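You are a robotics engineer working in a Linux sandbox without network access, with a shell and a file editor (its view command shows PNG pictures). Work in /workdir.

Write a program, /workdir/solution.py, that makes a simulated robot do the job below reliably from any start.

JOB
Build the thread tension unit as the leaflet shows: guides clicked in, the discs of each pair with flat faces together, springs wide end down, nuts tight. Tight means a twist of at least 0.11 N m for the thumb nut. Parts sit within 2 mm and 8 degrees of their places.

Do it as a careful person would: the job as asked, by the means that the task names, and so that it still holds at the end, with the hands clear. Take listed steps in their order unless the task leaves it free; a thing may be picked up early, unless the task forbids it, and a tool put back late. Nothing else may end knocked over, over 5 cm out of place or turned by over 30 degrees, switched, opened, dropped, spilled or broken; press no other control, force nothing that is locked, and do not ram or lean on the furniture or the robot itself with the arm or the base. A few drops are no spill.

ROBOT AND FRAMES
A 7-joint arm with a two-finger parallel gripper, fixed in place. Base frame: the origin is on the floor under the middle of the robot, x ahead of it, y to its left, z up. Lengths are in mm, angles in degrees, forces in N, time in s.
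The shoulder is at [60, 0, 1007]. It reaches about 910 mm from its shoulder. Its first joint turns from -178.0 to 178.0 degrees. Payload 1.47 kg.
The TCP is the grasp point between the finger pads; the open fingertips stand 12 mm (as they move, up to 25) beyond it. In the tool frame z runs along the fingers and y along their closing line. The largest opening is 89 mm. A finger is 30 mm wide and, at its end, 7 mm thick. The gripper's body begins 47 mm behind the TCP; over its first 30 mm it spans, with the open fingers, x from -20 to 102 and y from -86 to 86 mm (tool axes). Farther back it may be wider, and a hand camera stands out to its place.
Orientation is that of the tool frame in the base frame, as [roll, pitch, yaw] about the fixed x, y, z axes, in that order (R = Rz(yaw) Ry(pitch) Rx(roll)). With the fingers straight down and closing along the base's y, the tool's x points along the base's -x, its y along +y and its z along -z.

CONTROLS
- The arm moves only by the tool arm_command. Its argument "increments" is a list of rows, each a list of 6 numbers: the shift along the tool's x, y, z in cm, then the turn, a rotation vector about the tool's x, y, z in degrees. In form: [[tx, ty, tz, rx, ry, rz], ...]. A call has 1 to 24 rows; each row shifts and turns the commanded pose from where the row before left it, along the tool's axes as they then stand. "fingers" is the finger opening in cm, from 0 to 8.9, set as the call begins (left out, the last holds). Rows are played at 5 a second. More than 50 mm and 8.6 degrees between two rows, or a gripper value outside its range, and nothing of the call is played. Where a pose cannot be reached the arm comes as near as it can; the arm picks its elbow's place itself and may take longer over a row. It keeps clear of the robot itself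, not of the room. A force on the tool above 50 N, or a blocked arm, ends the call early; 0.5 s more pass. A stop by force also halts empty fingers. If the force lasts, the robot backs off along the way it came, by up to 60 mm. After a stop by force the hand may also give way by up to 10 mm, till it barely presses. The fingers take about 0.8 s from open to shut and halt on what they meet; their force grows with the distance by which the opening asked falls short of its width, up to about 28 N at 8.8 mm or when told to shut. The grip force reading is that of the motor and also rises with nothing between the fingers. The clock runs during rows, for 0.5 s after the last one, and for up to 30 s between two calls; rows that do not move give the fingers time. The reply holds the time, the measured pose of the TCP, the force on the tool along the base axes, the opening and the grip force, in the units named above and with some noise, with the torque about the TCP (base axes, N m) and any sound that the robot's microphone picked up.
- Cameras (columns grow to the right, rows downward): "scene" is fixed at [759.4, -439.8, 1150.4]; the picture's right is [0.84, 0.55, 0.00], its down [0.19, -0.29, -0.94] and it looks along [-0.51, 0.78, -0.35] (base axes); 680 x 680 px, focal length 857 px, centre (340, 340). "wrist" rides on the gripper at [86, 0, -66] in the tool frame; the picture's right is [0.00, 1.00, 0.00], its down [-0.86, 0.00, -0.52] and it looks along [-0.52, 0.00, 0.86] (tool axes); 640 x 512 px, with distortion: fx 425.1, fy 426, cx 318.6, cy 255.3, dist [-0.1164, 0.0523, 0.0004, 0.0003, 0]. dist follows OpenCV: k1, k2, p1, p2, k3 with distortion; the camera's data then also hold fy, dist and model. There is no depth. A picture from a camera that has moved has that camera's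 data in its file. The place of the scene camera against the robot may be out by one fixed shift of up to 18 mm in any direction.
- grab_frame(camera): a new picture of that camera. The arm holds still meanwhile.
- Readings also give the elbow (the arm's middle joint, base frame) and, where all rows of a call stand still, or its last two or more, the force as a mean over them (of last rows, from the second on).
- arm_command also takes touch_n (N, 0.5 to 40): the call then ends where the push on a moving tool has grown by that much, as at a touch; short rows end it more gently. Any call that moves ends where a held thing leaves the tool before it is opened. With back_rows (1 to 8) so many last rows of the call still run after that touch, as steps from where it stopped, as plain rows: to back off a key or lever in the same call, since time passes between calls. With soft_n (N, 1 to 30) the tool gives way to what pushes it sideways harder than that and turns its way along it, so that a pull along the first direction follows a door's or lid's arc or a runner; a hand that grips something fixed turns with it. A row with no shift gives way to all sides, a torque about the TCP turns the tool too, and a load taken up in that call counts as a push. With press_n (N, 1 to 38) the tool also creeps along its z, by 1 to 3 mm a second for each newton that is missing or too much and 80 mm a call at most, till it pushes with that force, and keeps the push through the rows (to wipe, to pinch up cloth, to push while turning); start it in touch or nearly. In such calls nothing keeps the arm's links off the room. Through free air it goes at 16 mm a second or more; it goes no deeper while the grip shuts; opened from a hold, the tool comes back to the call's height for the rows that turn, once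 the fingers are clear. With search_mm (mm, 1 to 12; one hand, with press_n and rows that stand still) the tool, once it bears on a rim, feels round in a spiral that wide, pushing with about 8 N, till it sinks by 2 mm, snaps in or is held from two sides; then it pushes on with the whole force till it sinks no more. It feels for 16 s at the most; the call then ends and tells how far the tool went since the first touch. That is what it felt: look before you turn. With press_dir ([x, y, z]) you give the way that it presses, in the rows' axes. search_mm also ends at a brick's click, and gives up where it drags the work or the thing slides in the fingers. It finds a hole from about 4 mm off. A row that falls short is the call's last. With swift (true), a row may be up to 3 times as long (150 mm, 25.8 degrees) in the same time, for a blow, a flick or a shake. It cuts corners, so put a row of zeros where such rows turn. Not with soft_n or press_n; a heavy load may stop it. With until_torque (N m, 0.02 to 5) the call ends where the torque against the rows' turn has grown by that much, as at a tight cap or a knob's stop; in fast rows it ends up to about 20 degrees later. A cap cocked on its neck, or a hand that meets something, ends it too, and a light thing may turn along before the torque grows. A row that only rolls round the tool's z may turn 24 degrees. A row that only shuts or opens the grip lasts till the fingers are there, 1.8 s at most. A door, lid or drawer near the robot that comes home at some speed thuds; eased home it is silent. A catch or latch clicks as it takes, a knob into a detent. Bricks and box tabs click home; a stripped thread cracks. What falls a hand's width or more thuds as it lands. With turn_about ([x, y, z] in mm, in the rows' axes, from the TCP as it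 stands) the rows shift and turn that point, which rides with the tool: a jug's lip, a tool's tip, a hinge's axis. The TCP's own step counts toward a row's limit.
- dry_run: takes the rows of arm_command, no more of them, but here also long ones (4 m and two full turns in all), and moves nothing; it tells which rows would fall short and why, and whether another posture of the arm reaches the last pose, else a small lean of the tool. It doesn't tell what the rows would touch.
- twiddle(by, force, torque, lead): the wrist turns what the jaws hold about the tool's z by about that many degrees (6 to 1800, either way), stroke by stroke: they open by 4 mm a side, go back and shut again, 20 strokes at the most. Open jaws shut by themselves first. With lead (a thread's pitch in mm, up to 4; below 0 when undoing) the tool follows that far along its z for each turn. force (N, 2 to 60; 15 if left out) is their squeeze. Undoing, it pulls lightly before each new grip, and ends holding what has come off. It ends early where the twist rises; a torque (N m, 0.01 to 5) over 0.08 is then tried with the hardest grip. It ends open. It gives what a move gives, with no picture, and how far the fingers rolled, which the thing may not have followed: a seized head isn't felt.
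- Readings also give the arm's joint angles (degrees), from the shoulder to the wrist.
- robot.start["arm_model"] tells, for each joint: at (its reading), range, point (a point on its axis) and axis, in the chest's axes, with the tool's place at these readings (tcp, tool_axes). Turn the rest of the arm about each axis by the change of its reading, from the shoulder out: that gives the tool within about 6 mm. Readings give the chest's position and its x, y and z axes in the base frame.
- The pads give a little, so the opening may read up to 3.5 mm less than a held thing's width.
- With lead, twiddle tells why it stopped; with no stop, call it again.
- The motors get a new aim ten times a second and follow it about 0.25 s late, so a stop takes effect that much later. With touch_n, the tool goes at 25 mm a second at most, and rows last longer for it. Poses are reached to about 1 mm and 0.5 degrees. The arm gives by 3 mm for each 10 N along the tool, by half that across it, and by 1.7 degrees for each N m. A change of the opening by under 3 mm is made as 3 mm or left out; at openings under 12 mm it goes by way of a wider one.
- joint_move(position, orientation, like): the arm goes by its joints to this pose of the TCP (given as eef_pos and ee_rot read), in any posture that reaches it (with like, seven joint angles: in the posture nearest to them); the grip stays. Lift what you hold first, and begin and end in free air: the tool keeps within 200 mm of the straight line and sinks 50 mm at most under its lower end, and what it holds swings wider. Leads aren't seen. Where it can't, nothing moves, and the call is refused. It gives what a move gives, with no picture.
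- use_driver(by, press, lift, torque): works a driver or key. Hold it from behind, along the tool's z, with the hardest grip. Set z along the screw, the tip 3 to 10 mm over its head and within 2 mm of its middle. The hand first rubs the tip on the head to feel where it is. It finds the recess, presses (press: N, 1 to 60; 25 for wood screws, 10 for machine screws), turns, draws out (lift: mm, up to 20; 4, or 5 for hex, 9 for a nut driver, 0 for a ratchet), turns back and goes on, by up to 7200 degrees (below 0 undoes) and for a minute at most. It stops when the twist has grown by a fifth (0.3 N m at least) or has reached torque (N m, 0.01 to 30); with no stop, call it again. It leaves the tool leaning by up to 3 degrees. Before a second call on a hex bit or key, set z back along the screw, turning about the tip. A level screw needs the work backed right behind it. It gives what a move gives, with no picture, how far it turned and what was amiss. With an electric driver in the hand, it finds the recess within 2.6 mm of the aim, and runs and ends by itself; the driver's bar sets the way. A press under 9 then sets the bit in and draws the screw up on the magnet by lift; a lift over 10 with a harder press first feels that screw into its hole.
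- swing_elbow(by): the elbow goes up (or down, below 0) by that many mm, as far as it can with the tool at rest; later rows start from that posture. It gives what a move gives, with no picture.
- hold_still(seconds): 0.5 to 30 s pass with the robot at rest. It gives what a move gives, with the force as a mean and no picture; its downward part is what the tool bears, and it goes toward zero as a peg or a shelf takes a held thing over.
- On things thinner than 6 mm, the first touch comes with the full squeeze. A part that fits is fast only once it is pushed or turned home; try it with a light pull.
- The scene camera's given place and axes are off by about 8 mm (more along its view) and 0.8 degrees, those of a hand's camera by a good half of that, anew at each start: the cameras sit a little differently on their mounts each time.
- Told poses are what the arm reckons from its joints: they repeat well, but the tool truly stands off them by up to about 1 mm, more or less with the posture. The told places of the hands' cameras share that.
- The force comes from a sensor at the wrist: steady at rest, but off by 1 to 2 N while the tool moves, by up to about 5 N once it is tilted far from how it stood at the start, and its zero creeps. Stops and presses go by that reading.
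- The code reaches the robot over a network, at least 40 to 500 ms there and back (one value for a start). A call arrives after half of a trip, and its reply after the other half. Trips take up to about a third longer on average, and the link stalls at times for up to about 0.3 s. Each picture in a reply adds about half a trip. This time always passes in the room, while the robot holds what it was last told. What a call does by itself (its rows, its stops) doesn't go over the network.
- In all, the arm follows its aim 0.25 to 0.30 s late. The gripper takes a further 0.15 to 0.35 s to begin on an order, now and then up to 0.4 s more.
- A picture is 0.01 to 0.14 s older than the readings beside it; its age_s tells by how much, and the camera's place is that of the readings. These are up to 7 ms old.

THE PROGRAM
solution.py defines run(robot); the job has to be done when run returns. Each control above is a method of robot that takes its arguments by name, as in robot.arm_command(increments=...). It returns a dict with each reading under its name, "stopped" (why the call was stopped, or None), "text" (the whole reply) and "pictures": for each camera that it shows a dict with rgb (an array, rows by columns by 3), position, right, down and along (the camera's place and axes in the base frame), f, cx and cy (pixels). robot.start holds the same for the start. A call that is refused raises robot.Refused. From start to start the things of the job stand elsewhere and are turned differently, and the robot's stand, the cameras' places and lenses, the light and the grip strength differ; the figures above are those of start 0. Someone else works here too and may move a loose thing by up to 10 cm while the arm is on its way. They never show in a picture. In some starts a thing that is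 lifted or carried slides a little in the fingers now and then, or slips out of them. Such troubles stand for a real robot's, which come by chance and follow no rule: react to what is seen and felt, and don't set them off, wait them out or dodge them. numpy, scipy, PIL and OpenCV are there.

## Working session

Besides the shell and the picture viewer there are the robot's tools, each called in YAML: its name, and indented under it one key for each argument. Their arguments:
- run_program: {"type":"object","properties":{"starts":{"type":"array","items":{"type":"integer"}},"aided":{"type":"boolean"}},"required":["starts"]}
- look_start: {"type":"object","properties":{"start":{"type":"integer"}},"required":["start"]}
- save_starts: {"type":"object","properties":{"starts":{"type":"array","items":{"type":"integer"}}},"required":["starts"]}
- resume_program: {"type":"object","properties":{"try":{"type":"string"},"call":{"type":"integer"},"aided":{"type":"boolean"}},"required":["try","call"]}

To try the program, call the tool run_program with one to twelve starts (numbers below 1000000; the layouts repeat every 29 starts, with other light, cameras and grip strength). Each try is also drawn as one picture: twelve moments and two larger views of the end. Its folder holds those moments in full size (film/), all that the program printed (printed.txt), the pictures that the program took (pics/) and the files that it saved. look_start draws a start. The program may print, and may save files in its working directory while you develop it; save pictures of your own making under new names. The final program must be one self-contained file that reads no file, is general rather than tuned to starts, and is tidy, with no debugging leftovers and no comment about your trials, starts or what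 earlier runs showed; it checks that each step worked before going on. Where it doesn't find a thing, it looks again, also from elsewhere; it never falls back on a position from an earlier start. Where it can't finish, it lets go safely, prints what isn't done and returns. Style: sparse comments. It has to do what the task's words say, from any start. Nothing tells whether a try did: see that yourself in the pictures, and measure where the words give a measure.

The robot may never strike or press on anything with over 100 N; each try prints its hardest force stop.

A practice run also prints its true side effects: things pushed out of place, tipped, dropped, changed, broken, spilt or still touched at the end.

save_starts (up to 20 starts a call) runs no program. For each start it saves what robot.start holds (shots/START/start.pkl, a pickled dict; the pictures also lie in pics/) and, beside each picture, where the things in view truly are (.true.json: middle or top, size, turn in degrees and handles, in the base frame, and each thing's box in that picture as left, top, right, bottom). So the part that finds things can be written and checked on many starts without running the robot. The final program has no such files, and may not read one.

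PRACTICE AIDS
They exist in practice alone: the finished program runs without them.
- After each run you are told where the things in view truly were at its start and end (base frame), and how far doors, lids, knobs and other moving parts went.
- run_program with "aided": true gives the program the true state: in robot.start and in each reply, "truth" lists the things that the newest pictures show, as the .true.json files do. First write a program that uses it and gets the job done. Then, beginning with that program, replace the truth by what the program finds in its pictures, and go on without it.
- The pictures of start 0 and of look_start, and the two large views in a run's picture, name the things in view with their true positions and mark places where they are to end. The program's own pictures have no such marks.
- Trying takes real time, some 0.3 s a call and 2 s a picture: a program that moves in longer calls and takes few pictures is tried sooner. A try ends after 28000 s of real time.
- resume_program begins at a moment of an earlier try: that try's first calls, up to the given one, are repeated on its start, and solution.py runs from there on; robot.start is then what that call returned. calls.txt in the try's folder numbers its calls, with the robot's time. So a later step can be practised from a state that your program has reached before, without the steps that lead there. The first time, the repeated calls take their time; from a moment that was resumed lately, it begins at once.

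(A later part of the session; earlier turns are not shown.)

run_program:
  starts: [607,522,525,528,531,534,537,540,543,546,564,577]

```text
start 607: the program ran to its end; ended at 891 s after 464 calls; force stops 0; side effects: none; picture: runs/051_start607/film.png
truly, at the start (base frame, mm): tension block middle [403.0, 309.0, 780.0], turned -162.0 degrees; felt washer middle [242.0, 496.0, 763.0], turned 144.0 degrees; tension disc middle [252.0, 415.0, 760.0], turned 144.0 degrees; tension disc middle [162.0, 480.0, 763.0], turned 144.0 degrees; brass collar middle [286.0, 464.0, 763.0], turned 144.0 degrees; cone spring middle [296.0, 383.0, 768.0], turned 144.0 degrees; stop washer middle [197.0, 528.0, 763.0], turned 144.0 degrees; felt washer middle [540.0, 163.0, 763.0], turned 132.0 degrees; tension disc middle [548.0, 244.0, 760.0], turned 132.0 degrees; tension disc middle [621.0, 162.0, 763.0], turned 132.0 degrees; brass collar middle [503.0, 204.0, 763.0], turned 132.0 degrees; cone spring middle [576.0, 122.0, 768.0], turned 132.0 degrees; stop washer middle [613.0, 81.0, 763.0], turned 132.0 degrees; thumb nut middle [207.0, 447.0, 768.0], turned 144.0 degrees; thread guide middle [115.0, 417.0, 747.0], turned -52.0 degrees; thumb nut middle [584.0, 203.0, 768.0], turned 132.0 degrees
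truly, at the end (base frame, mm): tension block middle [403.0, 309.0, 780.0], turned -162.0 degrees; tension disc middle [433.0, 316.0, 780.0], turned 123.0 degrees; tension disc middle [434.0, 316.0, 785.0], turned 82.0 degrees; brass collar middle [433.0, 316.0, 787.0], turned 108.0 degrees; cone spring middle [432.0, 316.0, 797.0], turned 108.0 degrees; tension disc middle [374.0, 296.0, 780.0], turned 162.0 degrees; tension disc middle [374.0, 297.0, 785.0], turned 110.0 degrees; brass collar middle [374.0, 297.0, 787.0], turned 142.0 degrees; cone spring middle [374.0, 297.0, 797.0], turned 129.0 degrees; stop washer middle [375.0, 296.0, 806.0], turned 163.0 degrees; thumb nut middle [433.0, 316.0, 815.0], turned 72.0 degrees; thread guide middle [339.0, 285.0, 781.0], turned -60.0 degrees; thumb nut middle [374.0, 297.0, 815.0], turned 133.0 degrees; thread guide middle [468.0, 328.0, 781.0], turned -93.0 degrees; tension unit leaflet middle [555.0, 453.0, 885.0], turned -42.0 degrees; peg board middle [581.0, 163.0, 754.0], turned -48.0 degrees

start 522: the program ran to its end; ended at 849 s after 401 calls; force stops 0; side effects: none; picture: runs/051_start522/film.png
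truly, at the start (base frame, mm): tension block middle [349.0, 209.0, 780.0], turned 39.0 degrees; felt washer middle [153.0, 460.0, 763.0], turned 141.0 degrees; tension disc middle [158.0, 379.0, 760.0], turned 141.0 degrees; tension disc middle [73.0, 449.0, 763.0], turned 141.0 degrees; brass collar middle [196.0, 426.0, 763.0], turned 141.0 degrees; cone spring middle [201.0, 344.0, 768.0], turned 141.0 degrees; stop washer middle [111.0, 495.0, 763.0], turned 141.0 degrees; felt washer middle [526.0, 127.0, 763.0], turned 141.0 degrees; tension disc middle [521.0, 208.0, 760.0], turned 141.0 degrees; tension disc middle [606.0, 138.0, 763.0], turned 141.0 degrees; brass collar middle [483.0, 161.0, 763.0], turned 141.0 degrees; cone spring middle [568.0, 92.0, 768.0], turned 141.0 degrees; stop washer middle [611.0, 57.0, 763.0], turned 141.0 degrees; thumb nut middle [116.0, 414.0, 768.0], turned 141.0 degrees; thread guide middle [283.0, 307.0, 747.0], turned -69.0 degrees; thumb nut middle [564.0, 173.0, 768.0], turned 141.0 degrees
truly, at the end (base frame, mm): tension block middle [349.0, 209.0, 780.0], turned 39.0 degrees; tension disc middle [324.0, 191.0, 780.0], turned 99.0 degrees; tension disc middle [324.0, 191.0, 785.0], turned 99.0 degrees; brass collar middle [324.0, 191.0, 787.0], turned 112.0 degrees; cone spring middle [325.0, 191.0, 797.0], turned 111.0 degrees; stop washer middle [324.0, 191.0, 806.0], turned 103.0 degrees; tension disc middle [372.0, 230.0, 780.0], turned 160.0 degrees; tension disc middle [372.0, 230.0, 785.0], turned 160.0 degrees; brass collar middle [372.0, 230.0, 787.0], turned 146.0 degrees; cone spring middle [372.0, 230.0, 797.0], turned 146.0 degrees; stop washer middle [372.0, 230.0, 806.0], turned 155.0 degrees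; thumb nut middle [324.0, 191.0, 815.0], turned 94.0 degrees; thread guide middle [296.0, 167.0, 781.0], turned -32.0 degrees; thumb nut middle [372.0, 230.0, 815.0], turned 147.0 degrees; thread guide middle [401.0, 254.0, 781.0], turned 30.0 degrees; peg board middle [566.0, 132.0, 754.0], turned -39.0 degrees

start 525: the program ran to its end; ended at 1044 s after 476 calls; force stops 0; side effects: none; picture: runs/051_start525/film.png
truly, at the start (base frame, mm): tension block middle [365.0, 261.0, 780.0], turned 86.0 degrees; felt washer middle [259.0, 503.0, 763.0], turned 136.0 degrees; tension disc middle [258.0, 421.0, 760.0], turned 136.0 degrees; tension disc middle [178.0, 497.0, 763.0], turned 136.0 degrees; brass collar middle [299.0, 465.0, 763.0], turned 136.0 degrees; cone spring middle [298.0, 383.0, 768.0], turned 136.0 degrees; stop washer middle [220.0, 541.0, 763.0], turned 136.0 degrees; felt washer middle [471.0, 68.0, 763.0], turned 149.0 degrees; tension disc middle [456.0, 147.0, 760.0], turned 149.0 degrees; tension disc middle [550.0, 90.0, 763.0], turned 149.0 degrees; brass collar middle [424.0, 96.0, 763.0], turned 149.0 degrees; cone spring middle [518.0, 39.0, 768.0], turned 149.0 degrees; stop washer middle [565.0, 10.0, 763.0], turned 149.0 degrees; thumb nut middle [218.0, 459.0, 768.0], turned 136.0 degrees; thread guide middle [177.0, 412.0, 747.0], turned -101.0 degrees; thumb nut middle [503.0, 119.0, 768.0], turned 149.0 degrees
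truly, at the end (base frame, mm): tension block middle [364.0, 261.0, 780.0], turned 86.0 degrees; tension disc middle [360.0, 230.0, 780.0], turned 133.0 degrees; tension disc middle [360.0, 231.0, 785.0], turned 131.0 degrees; brass collar middle [360.0, 231.0, 787.0], turned 17.0 degrees; cone spring middle [361.0, 231.0, 797.0], turned 86.0 degrees; stop washer middle [360.0, 230.0, 806.0], turned 106.0 degrees; tension disc middle [365.0, 292.0, 780.0], turned -168.0 degrees; tension disc middle [365.0, 292.0, 785.0], turned -138.0 degrees; brass collar middle [365.0, 292.0, 787.0], turned -165.0 degrees; cone spring middle [364.0, 291.0, 797.0], turned -116.0 degrees; stop washer middle [364.0, 293.0, 806.0], turned -163.0 degrees; thumb nut middle [360.0, 231.0, 815.0], turned 51.0 degrees; thread guide middle [367.0, 329.0, 781.0], turned -17.0 degrees; thumb nut middle [365.0, 292.0, 815.0], turned -168.0 degrees; thread guide middle [358.0, 194.0, 781.0], turned 0.0 degrees; tension unit leaflet middle [503.0, 447.0, 885.0], turned -40.0 degrees

start 528: the program ran to its end; ended at 991 s after 458 calls; force stops 0; side effects: none; picture: runs/051_start528/film.png
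truly, at the start (base frame, mm): tension block middle [476.0, 6.0, 780.0], turned -169.0 degrees; felt washer middle [567.0, 278.0, 763.0], turned 89.0 degrees; tension disc middle [505.0, 224.0, 760.0], turned 89.0 degrees; tension disc middle [508.0, 334.0, 763.0], turned 89.0 degrees; brass collar middle [565.0, 223.0, 763.0], turned 89.0 degrees; cone spring middle [504.0, 169.0, 768.0], turned 89.0 degrees; stop washer middle [568.0, 333.0, 763.0], turned 89.0 degrees; felt washer middle [408.0, -214.0, 763.0], turned 83.0 degrees; tension disc middle [474.0, -167.0, 760.0], turned 83.0 degrees; tension disc middle [461.0, -276.0, 763.0], turned 83.0 degrees; brass collar middle [415.0, -159.0, 763.0], turned 83.0 degrees; cone spring middle [401.0, -269.0, 768.0], turned 83.0 degrees; stop washer middle [394.0, -323.0, 763.0], turned 83.0 degrees; thumb nut middle [507.0, 279.0, 768.0], turned 89.0 degrees; thread guide middle [396.0, 236.0, 747.0], turned -92.0 degrees; thumb nut middle [468.0, -221.0, 768.0], turned 83.0 degrees
truly, at the end (base frame, mm): tension block middle [475.0, 6.0, 780.0], turned -169.0 degrees; tension disc middle [445.0, -2.0, 780.0], turned 65.0 degrees; tension disc middle [445.0, -2.0, 785.0], turned 56.0 degrees; brass collar middle [445.0, -3.0, 787.0], turned 26.0 degrees; cone spring middle [445.0, -3.0, 797.0], turned 84.0 degrees; stop washer middle [445.0, -2.0, 806.0], turned 78.0 degrees; tension disc middle [506.0, 10.0, 780.0], turned 86.0 degrees; tension disc middle [506.0, 10.0, 785.0], turned 116.0 degrees; brass collar middle [506.0, 10.0, 787.0], turned 118.0 degrees; cone spring middle [506.0, 10.0, 797.0], turned 118.0 degrees; stop washer middle [506.0, 10.0, 806.0], turned 115.0 degrees; thumb nut middle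 [445.0, -2.0, 815.0], turned 63.0 degrees; thread guide middle [542.0, 17.0, 781.0], turned 45.0 degrees; thumb nut middle [506.0, 10.0, 815.0], turned 114.0 degrees; thread guide middle [409.0, -9.0, 781.0], turned -45.0 degrees; tension unit leaflet middle [703.0, 85.0, 885.0], turned -87.0 degrees

start 531: the program ran to its end; ended at 1027 s after 425 calls; force stops 0; side effects: none; picture: runs/051_start531/film.png
truly, at the start (base frame, mm): tension block middle [354.0, -122.0, 780.0], turned 159.0 degrees; felt washer middle [436.0, 97.0, 763.0], turned 82.0 degrees; tension disc middle [369.0, 52.0, 760.0], turned 82.0 degrees; tension disc middle [385.0, 160.0, 763.0], turned 82.0 degrees; brass collar middle [428.0, 43.0, 763.0], turned 82.0 degrees; cone spring middle [361.0, -3.0, 768.0], turned 82.0 degrees; stop washer middle [444.0, 152.0, 763.0], turned 82.0 degrees; felt washer middle [316.0, -337.0, 763.0], turned 98.0 degrees; tension disc middle [367.0, -274.0, 760.0], turned 98.0 degrees; tension disc middle [383.0, -383.0, 763.0], turned 98.0 degrees; brass collar middle [307.0, -283.0, 763.0], turned 98.0 degrees; cone spring middle [324.0, -391.0, 768.0], turned 98.0 degrees; stop washer middle [332.0, -446.0, 763.0], turned 98.0 degrees; thumb nut middle [377.0, 106.0, 768.0], turned 82.0 degrees; thread guide middle [285.0, 53.0, 747.0], turned 120.0 degrees; thumb nut middle [375.0, -328.0, 768.0], turned 98.0 degrees
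truly, at the end (base frame, mm): tension block middle [354.0, -122.0, 780.0], turned 159.0 degrees; tension disc middle [382.0, -136.0, 780.0], turned 40.0 degrees; tension disc middle [383.0, -135.0, 785.0], turned 40.0 degrees; brass collar middle [382.0, -135.0, 787.0], turned 90.0 degrees; cone spring middle [382.0, -136.0, 797.0], turned 69.0 degrees; stop washer middle [382.0, -135.0, 806.0], turned 47.0 degrees; tension disc middle [324.0, -113.0, 780.0], turned 128.0 degrees; tension disc middle [325.0, -112.0, 785.0], turned 142.0 degrees; brass collar middle [324.0, -113.0, 787.0], turned 138.0 degrees; cone spring middle [325.0, -113.0, 797.0], turned 137.0 degrees; stop washer middle [324.0, -113.0, 806.0], turned 144.0 degrees; thumb nut middle [382.0, -135.0, 815.0], turned 40.0 degrees; thread guide middle [417.0, -149.0, 781.0], turned -61.0 degrees; thumb nut middle [325.0, -113.0, 815.0], turned 123.0 degrees; thread guide middle [290.0, -100.0, 781.0], turned -90.0 degrees; tension unit leaflet middle [578.0, -80.0, 885.0], turned -85.0 degrees

start 534: the program ran to its end; ended at 942 s after 468 calls; force stops 0; side effects: none; picture: runs/051_start534/film.png
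truly, at the start (base frame, mm): tension block middle [386.0, 392.0, 780.0], turned -53.0 degrees; felt washer middle [152.0, 571.0, 763.0], turned 124.0 degrees; tension disc middle [133.0, 492.0, 760.0], turned 124.0 degrees; tension disc middle [72.0, 583.0, 763.0], turned 124.0 degrees; brass collar middle [183.0, 525.0, 763.0], turned 124.0 degrees; cone spring middle [164.0, 446.0, 768.0], turned 124.0 degrees; stop washer middle [122.0, 617.0, 763.0], turned 124.0 degrees; felt washer middle [444.0, 158.0, 763.0], turned 142.0 degrees; tension disc middle [437.0, 239.0, 760.0], turned 142.0 degrees; tension disc middle [524.0, 171.0, 763.0], turned 142.0 degrees; brass collar middle [400.0, 191.0, 763.0], turned 142.0 degrees; cone spring middle [487.0, 124.0, 768.0], turned 142.0 degrees; stop washer middle [531.0, 90.0, 763.0], turned 142.0 degrees; thumb nut middle [103.0, 537.0, 768.0], turned 124.0 degrees; thread guide middle [236.0, 679.0, 747.0], turned -66.0 degrees; thumb nut middle [481.0, 205.0, 768.0], turned 142.0 degrees
truly, at the end (base frame, mm): tension block middle [386.0, 392.0, 780.0], turned -53.0 degrees; tension disc middle [407.0, 368.0, 780.0], turned 145.0 degrees; tension disc middle [407.0, 368.0, 785.0], turned 175.0 degrees; brass collar middle [407.0, 368.0, 787.0], turned 96.0 degrees; cone spring middle [407.0, 368.0, 797.0], turned 105.0 degrees; stop washer middle [407.0, 368.0, 806.0], turned 61.0 degrees; tension disc middle [370.0, 418.0, 780.0], turned -130.0 degrees; tension disc middle [369.0, 418.0, 785.0], turned -130.0 degrees; brass collar middle [369.0, 417.0, 787.0], turned 160.0 degrees; cone spring middle [370.0, 418.0, 797.0], turned 149.0 degrees; stop washer middle [369.0, 418.0, 806.0], turned 153.0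 degrees; thumb nut middle [407.0, 368.0, 815.0], turned 57.0 degrees; thread guide middle [429.0, 339.0, 781.0], turned -28.0 degrees; thumb nut middle [369.0, 418.0, 815.0], turned 150.0 degrees; thread guide middle [347.0, 447.0, 781.0], turned 119.0 degrees; tension unit leaflet middle [466.0, 550.0, 885.0], turned -49.0 degrees

start 537: the program ran to its end; ended at 864 s after 428 calls; force stops 0; side effects: none; picture: runs/051_start537/film.png
truly, at the start (base frame, mm): tension block middle [422.0, 456.0, 780.0], turned -43.0 degrees; felt washer middle [152.0, 595.0, 763.0], turned 132.0 degrees; tension disc middle [145.0, 514.0, 760.0], turned 132.0 degrees; tension disc middle [71.0, 595.0, 763.0], turned 132.0 degrees; brass collar middle [189.0, 554.0, 763.0], turned 132.0 degrees; cone spring middle [182.0, 473.0, 768.0], turned 132.0 degrees; stop washer middle [115.0, 636.0, 763.0], turned 132.0 degrees; felt washer middle [442.0, 223.0, 763.0], turned 128.0 degrees; tension disc middle [456.0, 303.0, 760.0], turned 128.0 degrees; tension disc middle [523.0, 216.0, 763.0], turned 128.0 degrees; brass collar middle [408.0, 266.0, 763.0], turned 128.0 degrees; cone spring middle [476.0, 179.0, 768.0], turned 128.0 degrees; stop washer middle [510.0, 136.0, 763.0], turned 128.0 degrees; thumb nut middle [108.0, 554.0, 768.0], turned 132.0 degrees; thread guide middle [284.0, 432.0, 747.0], turned 42.0 degrees; thumb nut middle [489.0, 259.0, 768.0], turned 128.0 degrees
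truly, at the end (base frame, mm): tension block middle [422.0, 456.0, 780.0], turned -43.0 degrees; tension disc middle [447.0, 436.0, 780.0], turned 177.0 degrees; tension disc middle [447.0, 436.0, 785.0], turned 179.0 degrees; brass collar middle [446.0, 436.0, 787.0], turned 138.0 degrees; cone spring middle [447.0, 436.0, 797.0], turned -155.0 degrees; stop washer middle [446.0, 436.0, 806.0], turned 114.0 degrees; tension disc middle [401.0, 478.0, 780.0], turned -148.0 degrees; tension disc middle [401.0, 478.0, 785.0], turned -147.0 degrees; brass collar middle [400.0, 478.0, 787.0], turned 137.0 degrees; cone spring middle [401.0, 478.0, 797.0], turned 138.0 degrees; stop washer middle [401.0, 478.0, 806.0], turned 161.0 degrees; thumb nut middle [446.0, 436.0, 815.0], turned 119.0 degrees; thread guide middle [473.0, 411.0, 781.0], turned -15.0 degrees; thumb nut middle [401.0, 478.0, 815.0], turned 132.0 degrees; thread guide middle [374.0, 503.0, 781.0], turned 121.0 degrees; tension unit leaflet middle [468.0, 617.0, 885.0], turned -48.0 degrees

start 540: the program ran to its end; ended at 946 s after 452 calls; force stops 0; side effects: none; picture: runs/051_start540/film.png
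truly, at the start (base frame, mm): tension block middle [375.0, 300.0, 780.0], turned -123.0 degrees; felt washer middle [229.0, 467.0, 763.0], turned 133.0 degrees; tension disc middle [223.0, 386.0, 760.0], turned 133.0 degrees; tension disc middle [148.0, 467.0, 763.0], turned 133.0 degrees; brass collar middle [267.0, 427.0, 763.0], turned 133.0 degrees; cone spring middle [260.0, 346.0, 768.0], turned 133.0 degrees; stop washer middle [191.0, 508.0, 763.0], turned 133.0 degrees; felt washer middle [451.0, 97.0, 763.0], turned 137.0 degrees; tension disc middle [451.0, 179.0, 760.0], turned 137.0 degrees; tension disc middle [532.0, 104.0, 763.0], turned 137.0 degrees; brass collar middle [410.0, 135.0, 763.0], turned 137.0 degrees; cone spring middle [491.0, 60.0, 768.0], turned 137.0 degrees; stop washer middle [532.0, 23.0, 763.0], turned 137.0 degrees; thumb nut middle [185.0, 426.0, 768.0], turned 133.0 degrees; thread guide middle [330.0, 487.0, 747.0], turned -102.0 degrees; thumb nut middle [491.0, 142.0, 768.0], turned 137.0 degrees
truly, at the end (base frame, mm): tension block middle [375.0, 300.0, 780.0], turned -123.0 degrees; tension disc middle [360.0, 273.0, 780.0], turned 103.0 degrees; tension disc middle [359.0, 273.0, 785.0], turned 102.0 degrees; brass collar middle [360.0, 273.0, 787.0], turned 117.0 degrees; cone spring middle [360.0, 273.0, 797.0], turned 124.0 degrees; stop washer middle [360.0, 272.0, 806.0], turned 123.0 degrees; tension disc middle [394.0, 325.0, 780.0], turned -179.0 degrees; tension disc middle [394.0, 325.0, 785.0], turned 162.0 degrees; brass collar middle [393.0, 325.0, 787.0], turned 169.0 degrees; cone spring middle [393.0, 325.0, 797.0], turned 163.0 degrees; stop washer middle [393.0, 325.0, 806.0], turned 169.0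 degrees; thumb nut middle [360.0, 273.0, 815.0], turned 119.0 degrees; thread guide middle [340.0, 242.0, 781.0], turned -35.0 degrees; thumb nut middle [394.0, 325.0, 815.0], turned 160.0 degrees; thread guide middle [414.0, 356.0, 781.0], turned 122.0 degrees; tension unit leaflet middle [510.0, 490.0, 885.0], turned -44.0 degrees

start 543: the program ran to its end; ended at 910 s after 423 calls; force stops 0; side effects: none; picture: runs/051_start543/film.png
truly, at the start (base frame, mm): tension block middle [456.0, -89.0, 780.0], turned 171.0 degrees; felt washer middle [479.0, 168.0, 763.0], turned 82.0 degrees; tension disc middle [412.0, 121.0, 760.0], turned 82.0 degrees; tension disc middle [427.0, 230.0, 763.0], turned 82.0 degrees; brass collar middle [471.0, 113.0, 763.0], turned 82.0 degrees; cone spring middle [405.0, 67.0, 768.0], turned 82.0 degrees; stop washer middle [486.0, 222.0, 763.0], turned 82.0 degrees; felt washer middle [376.0, -241.0, 763.0], turned 76.0 degrees; tension disc middle [447.0, -202.0, 760.0], turned 76.0 degrees; tension disc middle [421.0, -309.0, 763.0], turned 76.0 degrees; brass collar middle [389.0, -188.0, 763.0], turned 76.0 degrees; cone spring middle [362.0, -294.0, 768.0], turned 76.0 degrees; stop washer middle [349.0, -348.0, 763.0], turned 76.0 degrees; thumb nut middle [419.0, 176.0, 768.0], turned 82.0 degrees; thread guide middle [574.0, 76.0, 747.0], turned -20.0 degrees; thumb nut middle [434.0, -256.0, 768.0], turned 76.0 degrees
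truly, at the end (base frame, mm): tension block middle [456.0, -89.0, 780.0], turned 172.0 degrees; tension disc middle [426.0, -86.0, 780.0], turned 50.0 degrees; tension disc middle [425.0, -86.0, 785.0], turned 53.0 degrees; brass collar middle [425.0, -86.0, 787.0], turned 54.0 degrees; cone spring middle [425.0, -87.0, 797.0], turned 63.0 degrees; stop washer middle [425.0, -86.0, 806.0], turned 57.0 degrees; tension disc middle [486.0, -95.0, 780.0], turned 82.0 degrees; tension disc middle [486.0, -96.0, 785.0], turned 112.0 degrees; brass collar middle [487.0, -95.0, 787.0], turned 120.0 degrees; cone spring middle [486.0, -96.0, 797.0], turned 97.0 degrees; stop washer middle [486.0, -95.0, 806.0], turned 102.0 degrees; thumb nut middle [425.0, -86.0, 815.0], turned 55.0 degrees; thread guide middle [388.0, -81.0, 781.0], turned -91.0 degrees; thumb nut middle [486.0, -95.0, 815.0], turned 97.0 degrees; thread guide middle [523.0, -101.0, 781.0], turned -116.0 degrees; tension unit leaflet middle [676.0, -77.0, 885.0], turned -91.0 degrees

start 546: the program ran to its end; ended at 1109 s after 455 calls; force stops 0; side effects: none; picture: runs/051_start546/film.png
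truly, at the start (base frame, mm): tension block middle [517.0, 86.0, 780.0], turned 130.0 degrees; felt washer middle [579.0, 344.0, 763.0], turned 98.0 degrees; tension disc middle [527.0, 281.0, 760.0], turned 98.0 degrees; tension disc middle [512.0, 390.0, 763.0], turned 98.0 degrees; brass collar middle [586.0, 289.0, 763.0], turned 98.0 degrees; cone spring middle [534.0, 227.0, 768.0], turned 98.0 degrees; stop washer middle [572.0, 398.0, 763.0], turned 98.0 degrees; felt washer middle [585.0, -137.0, 763.0], turned 90.0 degrees; tension disc middle [645.0, -82.0, 760.0], turned 90.0 degrees; tension disc middle [646.0, -192.0, 763.0], turned 90.0 degrees; brass collar middle [585.0, -82.0, 763.0], turned 90.0 degrees; cone spring middle [586.0, -192.0, 768.0], turned 90.0 degrees; stop washer middle [586.0, -247.0, 763.0], turned 90.0 degrees; thumb nut middle [520.0, 336.0, 768.0], turned 98.0 degrees; thread guide middle [643.0, 33.0, 747.0], turned -115.0 degrees; thumb nut middle [645.0, -137.0, 768.0], turned 90.0 degrees
truly, at the end (base frame, mm): tension block middle [517.0, 86.0, 780.0], turned 130.0 degrees; tension disc middle [535.0, 60.0, 780.0], turned 44.0 degrees; tension disc middle [535.0, 60.0, 785.0], turned 23.0 degrees; brass collar middle [536.0, 60.0, 787.0], turned 104.0 degrees; cone spring middle [535.0, 60.0, 797.0], turned 108.0 degrees; tension disc middle [495.0, 108.0, 780.0], turned 111.0 degrees; tension disc middle [495.0, 108.0, 785.0], turned 67.0 degrees; brass collar middle [496.0, 108.0, 787.0], turned 131.0 degrees; cone spring middle [495.0, 108.0, 797.0], turned 149.0 degrees; stop washer middle [496.0, 108.0, 806.0], turned 123.0 degrees; thumb nut middle [535.0, 61.0, 815.0], turned 103.0 degrees; thread guide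 middle [472.0, 136.0, 781.0], turned 15.0 degrees; thumb nut middle [495.0, 108.0, 815.0], turned 154.0 degrees; thread guide middle [559.0, 32.0, 781.0], turned 16.0 degrees; tension unit leaflet middle [785.0, 77.0, 885.0], turned -97.0 degrees; peg board middle [616.0, -164.0, 754.0], turned -90.0 degrees

start 564: the program ran to its end; ended at 941 s after 451 calls; force stops 0; side effects: none; picture: runs/051_start564/film.png
truly, at the start (base frame, mm): tension block middle [393.0, 32.0, 780.0], turned -14.0 degrees; felt washer middle [405.0, 340.0, 763.0], turned 71.0 degrees; tension disc middle [330.0, 307.0, 760.0], turned 71.0 degrees; tension disc middle [366.0, 412.0, 763.0], turned 71.0 degrees; brass collar middle [387.0, 288.0, 763.0], turned 71.0 degrees; cone spring middle [312.0, 255.0, 768.0], turned 71.0 degrees; stop washer middle [423.0, 392.0, 763.0], turned 71.0 degrees; felt washer middle [295.0, -149.0, 763.0], turned 108.0 degrees; tension disc middle [335.0, -78.0, 760.0], turned 108.0 degrees; tension disc middle [369.0, -183.0, 763.0], turned 108.0 degrees; brass collar middle [278.0, -96.0, 763.0], turned 108.0 degrees; cone spring middle [311.0, -201.0, 768.0], turned 108.0 degrees; stop washer middle [328.0, -254.0, 763.0], turned 108.0 degrees; thumb nut middle [348.0, 360.0, 768.0], turned 71.0 degrees; thread guide middle [515.0, 104.0, 747.0], turned 51.0 degrees; thumb nut middle [352.0, -131.0, 768.0], turned 108.0 degrees
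truly, at the end (base frame, mm): tension block middle [393.0, 32.0, 780.0], turned -14.0 degrees; tension disc middle [423.0, 26.0, 780.0], turned 31.0 degrees; tension disc middle [423.0, 27.0, 785.0], turned 44.0 degrees; brass collar middle [423.0, 26.0, 787.0], turned 20.0 degrees; cone spring middle [423.0, 27.0, 797.0], turned 1.0 degrees; stop washer middle [423.0, 26.0, 806.0], turned 26.0 degrees; tension disc middle [363.0, 41.0, 780.0], turned 121.0 degrees; tension disc middle [363.0, 41.0, 785.0], turned 151.0 degrees; brass collar middle [363.0, 41.0, 787.0], turned 108.0 degrees; cone spring middle [363.0, 40.0, 797.0], turned 149.0 degrees; stop washer middle [363.0, 41.0, 806.0], turned 141.0 degrees; thumb nut middle [423.0, 26.0, 815.0], turned 18.0 degrees; thread guide middle [327.0, 50.0, 781.0], turned 78.0 degrees; thumb nut middle [363.0, 41.0, 815.0], turned 101.0 degrees; thread guide middle [459.0, 17.0, 781.0], turned 15.0 degrees; tension unit leaflet middle [619.0, 54.0, 885.0], turned -89.0 degrees

start 577: the program ran to its end; ended at 915 s after 449 calls; force stops 0; side effects: none; picture: runs/051_start577/film.png
truly, at the start (base frame, mm): tension block middle [408.0, 201.0, 780.0], turned -113.0 degrees; felt washer middle [317.0, 465.0, 763.0], turned 118.0 degrees; tension disc middle [290.0, 388.0, 760.0], turned 118.0 degrees; brass collar middle [343.0, 416.0, 763.0], turned 118.0 degrees; cone spring middle [315.0, 339.0, 768.0], turned 118.0 degrees; stop washer middle [292.0, 513.0, 763.0], turned 118.0 degrees; felt washer middle [565.0, 113.0, 763.0], turned 136.0 degrees; tension disc middle [566.0, 194.0, 760.0], turned 136.0 degrees; tension disc middle [646.0, 118.0, 763.0], turned 136.0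 degrees; brass collar middle [525.0, 151.0, 763.0], turned 136.0 degrees; cone spring middle [604.0, 75.0, 768.0], turned 136.0 degrees; stop washer middle [644.0, 37.0, 763.0], turned 136.0 degrees; thumb nut middle [264.0, 437.0, 768.0], turned 118.0 degrees; thread guide middle [450.0, 348.0, 747.0], turned 172.0 degrees; thumb nut middle [606.0, 156.0, 768.0], turned 136.0 degrees; thread guide middle [668.0, 220.0, 747.0], turned -120.0 degrees
truly, at the end (base frame, mm): tension block middle [407.0, 200.0, 780.0], turned -113.0 degrees; tension disc middle [397.0, 171.0, 780.0], turned 112.0 degrees; tension disc middle [397.0, 171.0, 785.0], turned 112.0 degrees; brass collar middle [397.0, 171.0, 787.0], turned 131.0 degrees; cone spring middle [397.0, 171.0, 797.0], turned 142.0 degrees; stop washer middle [398.0, 171.0, 806.0], turned 88.0 degrees; tension disc middle [421.0, 228.0, 780.0], turned 172.0 degrees; tension disc middle [422.0, 228.0, 785.0], turned 172.0 degrees; brass collar middle [422.0, 228.0, 787.0], turned -170.0 degrees; cone spring middle [421.0, 228.0, 797.0], turned 176.0 degrees; thumb nut middle [397.0, 171.0, 815.0], turned 86.0 degrees; thread guide middle [383.0, 137.0, 781.0], turned 11.0 degrees; thumb nut middle [421.0, 228.0, 815.0], turned 176.0 degrees; thread guide middle [436.0, 262.0, 781.0], turned 15.0 degrees; tension unit leaflet middle [610.0, 418.0, 885.0], turned -45.0 degrees; peg board middle [605.0, 116.0, 754.0], turned -44.0 degrees
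```

```bash
cd /workdir; cmp solution.py dev/final_clean_v2.py && cmp solution.py runs/051_start607/solution.py && echo same; grep -n "open(\|truth\|pickle\|print(" solution.py; for d in runs/051_start*; do echo $d printed=$(wc -c < $d/printed.txt) twiddles=$(grep -c twiddle $d/calls.txt); done; python - <<'E'
from PIL import Image, ImageDraw
import glob
S=(607,522,525,528,531,534,537,540,543,546,564,577)
im=Image.new('RGB',(6*250,4*270))
for i,s in enumerate(S):
    p=sorted(glob.glob(f'runs/051_start{s}/pics/*wrist*.png'))
    for j,x in enumerate((p[-5],p[-1])):
        t=Image.open(x).convert('RGB').crop((150,40,490,408)).resize((250,270))
        ImageDraw.Draw(t).text((4,4),str(s),fill=(255,255,0))
        im.paste(t,(250*(i%6),270*(2*(i//6)+j)))
im.save('dev/chk051.png')
E
```

```text
same
1710:        print(f'Stopped: {trouble}.')
1711:        print('Not done:', ', '.join(kind.name for kind, _ in job.steps))
runs/051_start522 printed=0 twiddles=6
runs/051_start525 printed=0 twiddles=6
runs/051_start528 printed=0 twiddles=6
runs/051_start531 printed=0 twiddles=6
runs/051_start534 printed=0 twiddles=6
runs/051_start537 printed=0 twiddles=6
runs/051_start540 printed=0 twiddles=6
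runs/051_start543 printed=0 twiddles=6
runs/051_start546 printed=0 twiddles=6
runs/051_start564 printed=0 twiddles=6
runs/051_start577 printed=0 twiddles=6
runs/051_start607 printed=0 twiddles=6
```

View /workdir/dev/chk051.png

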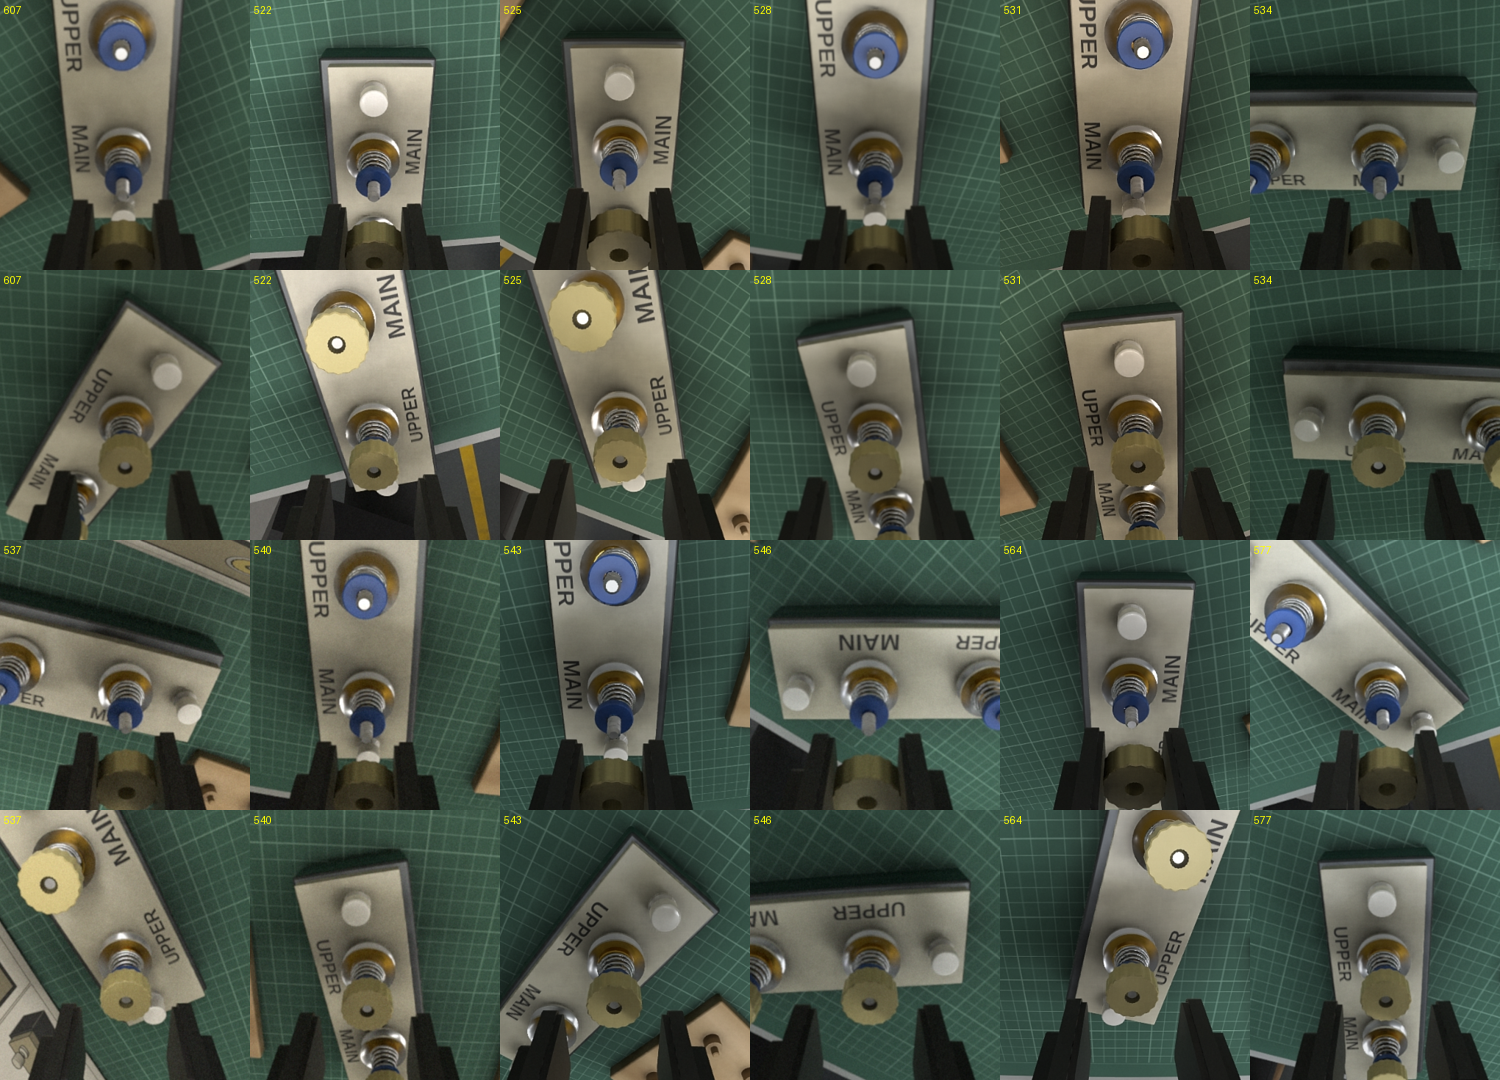

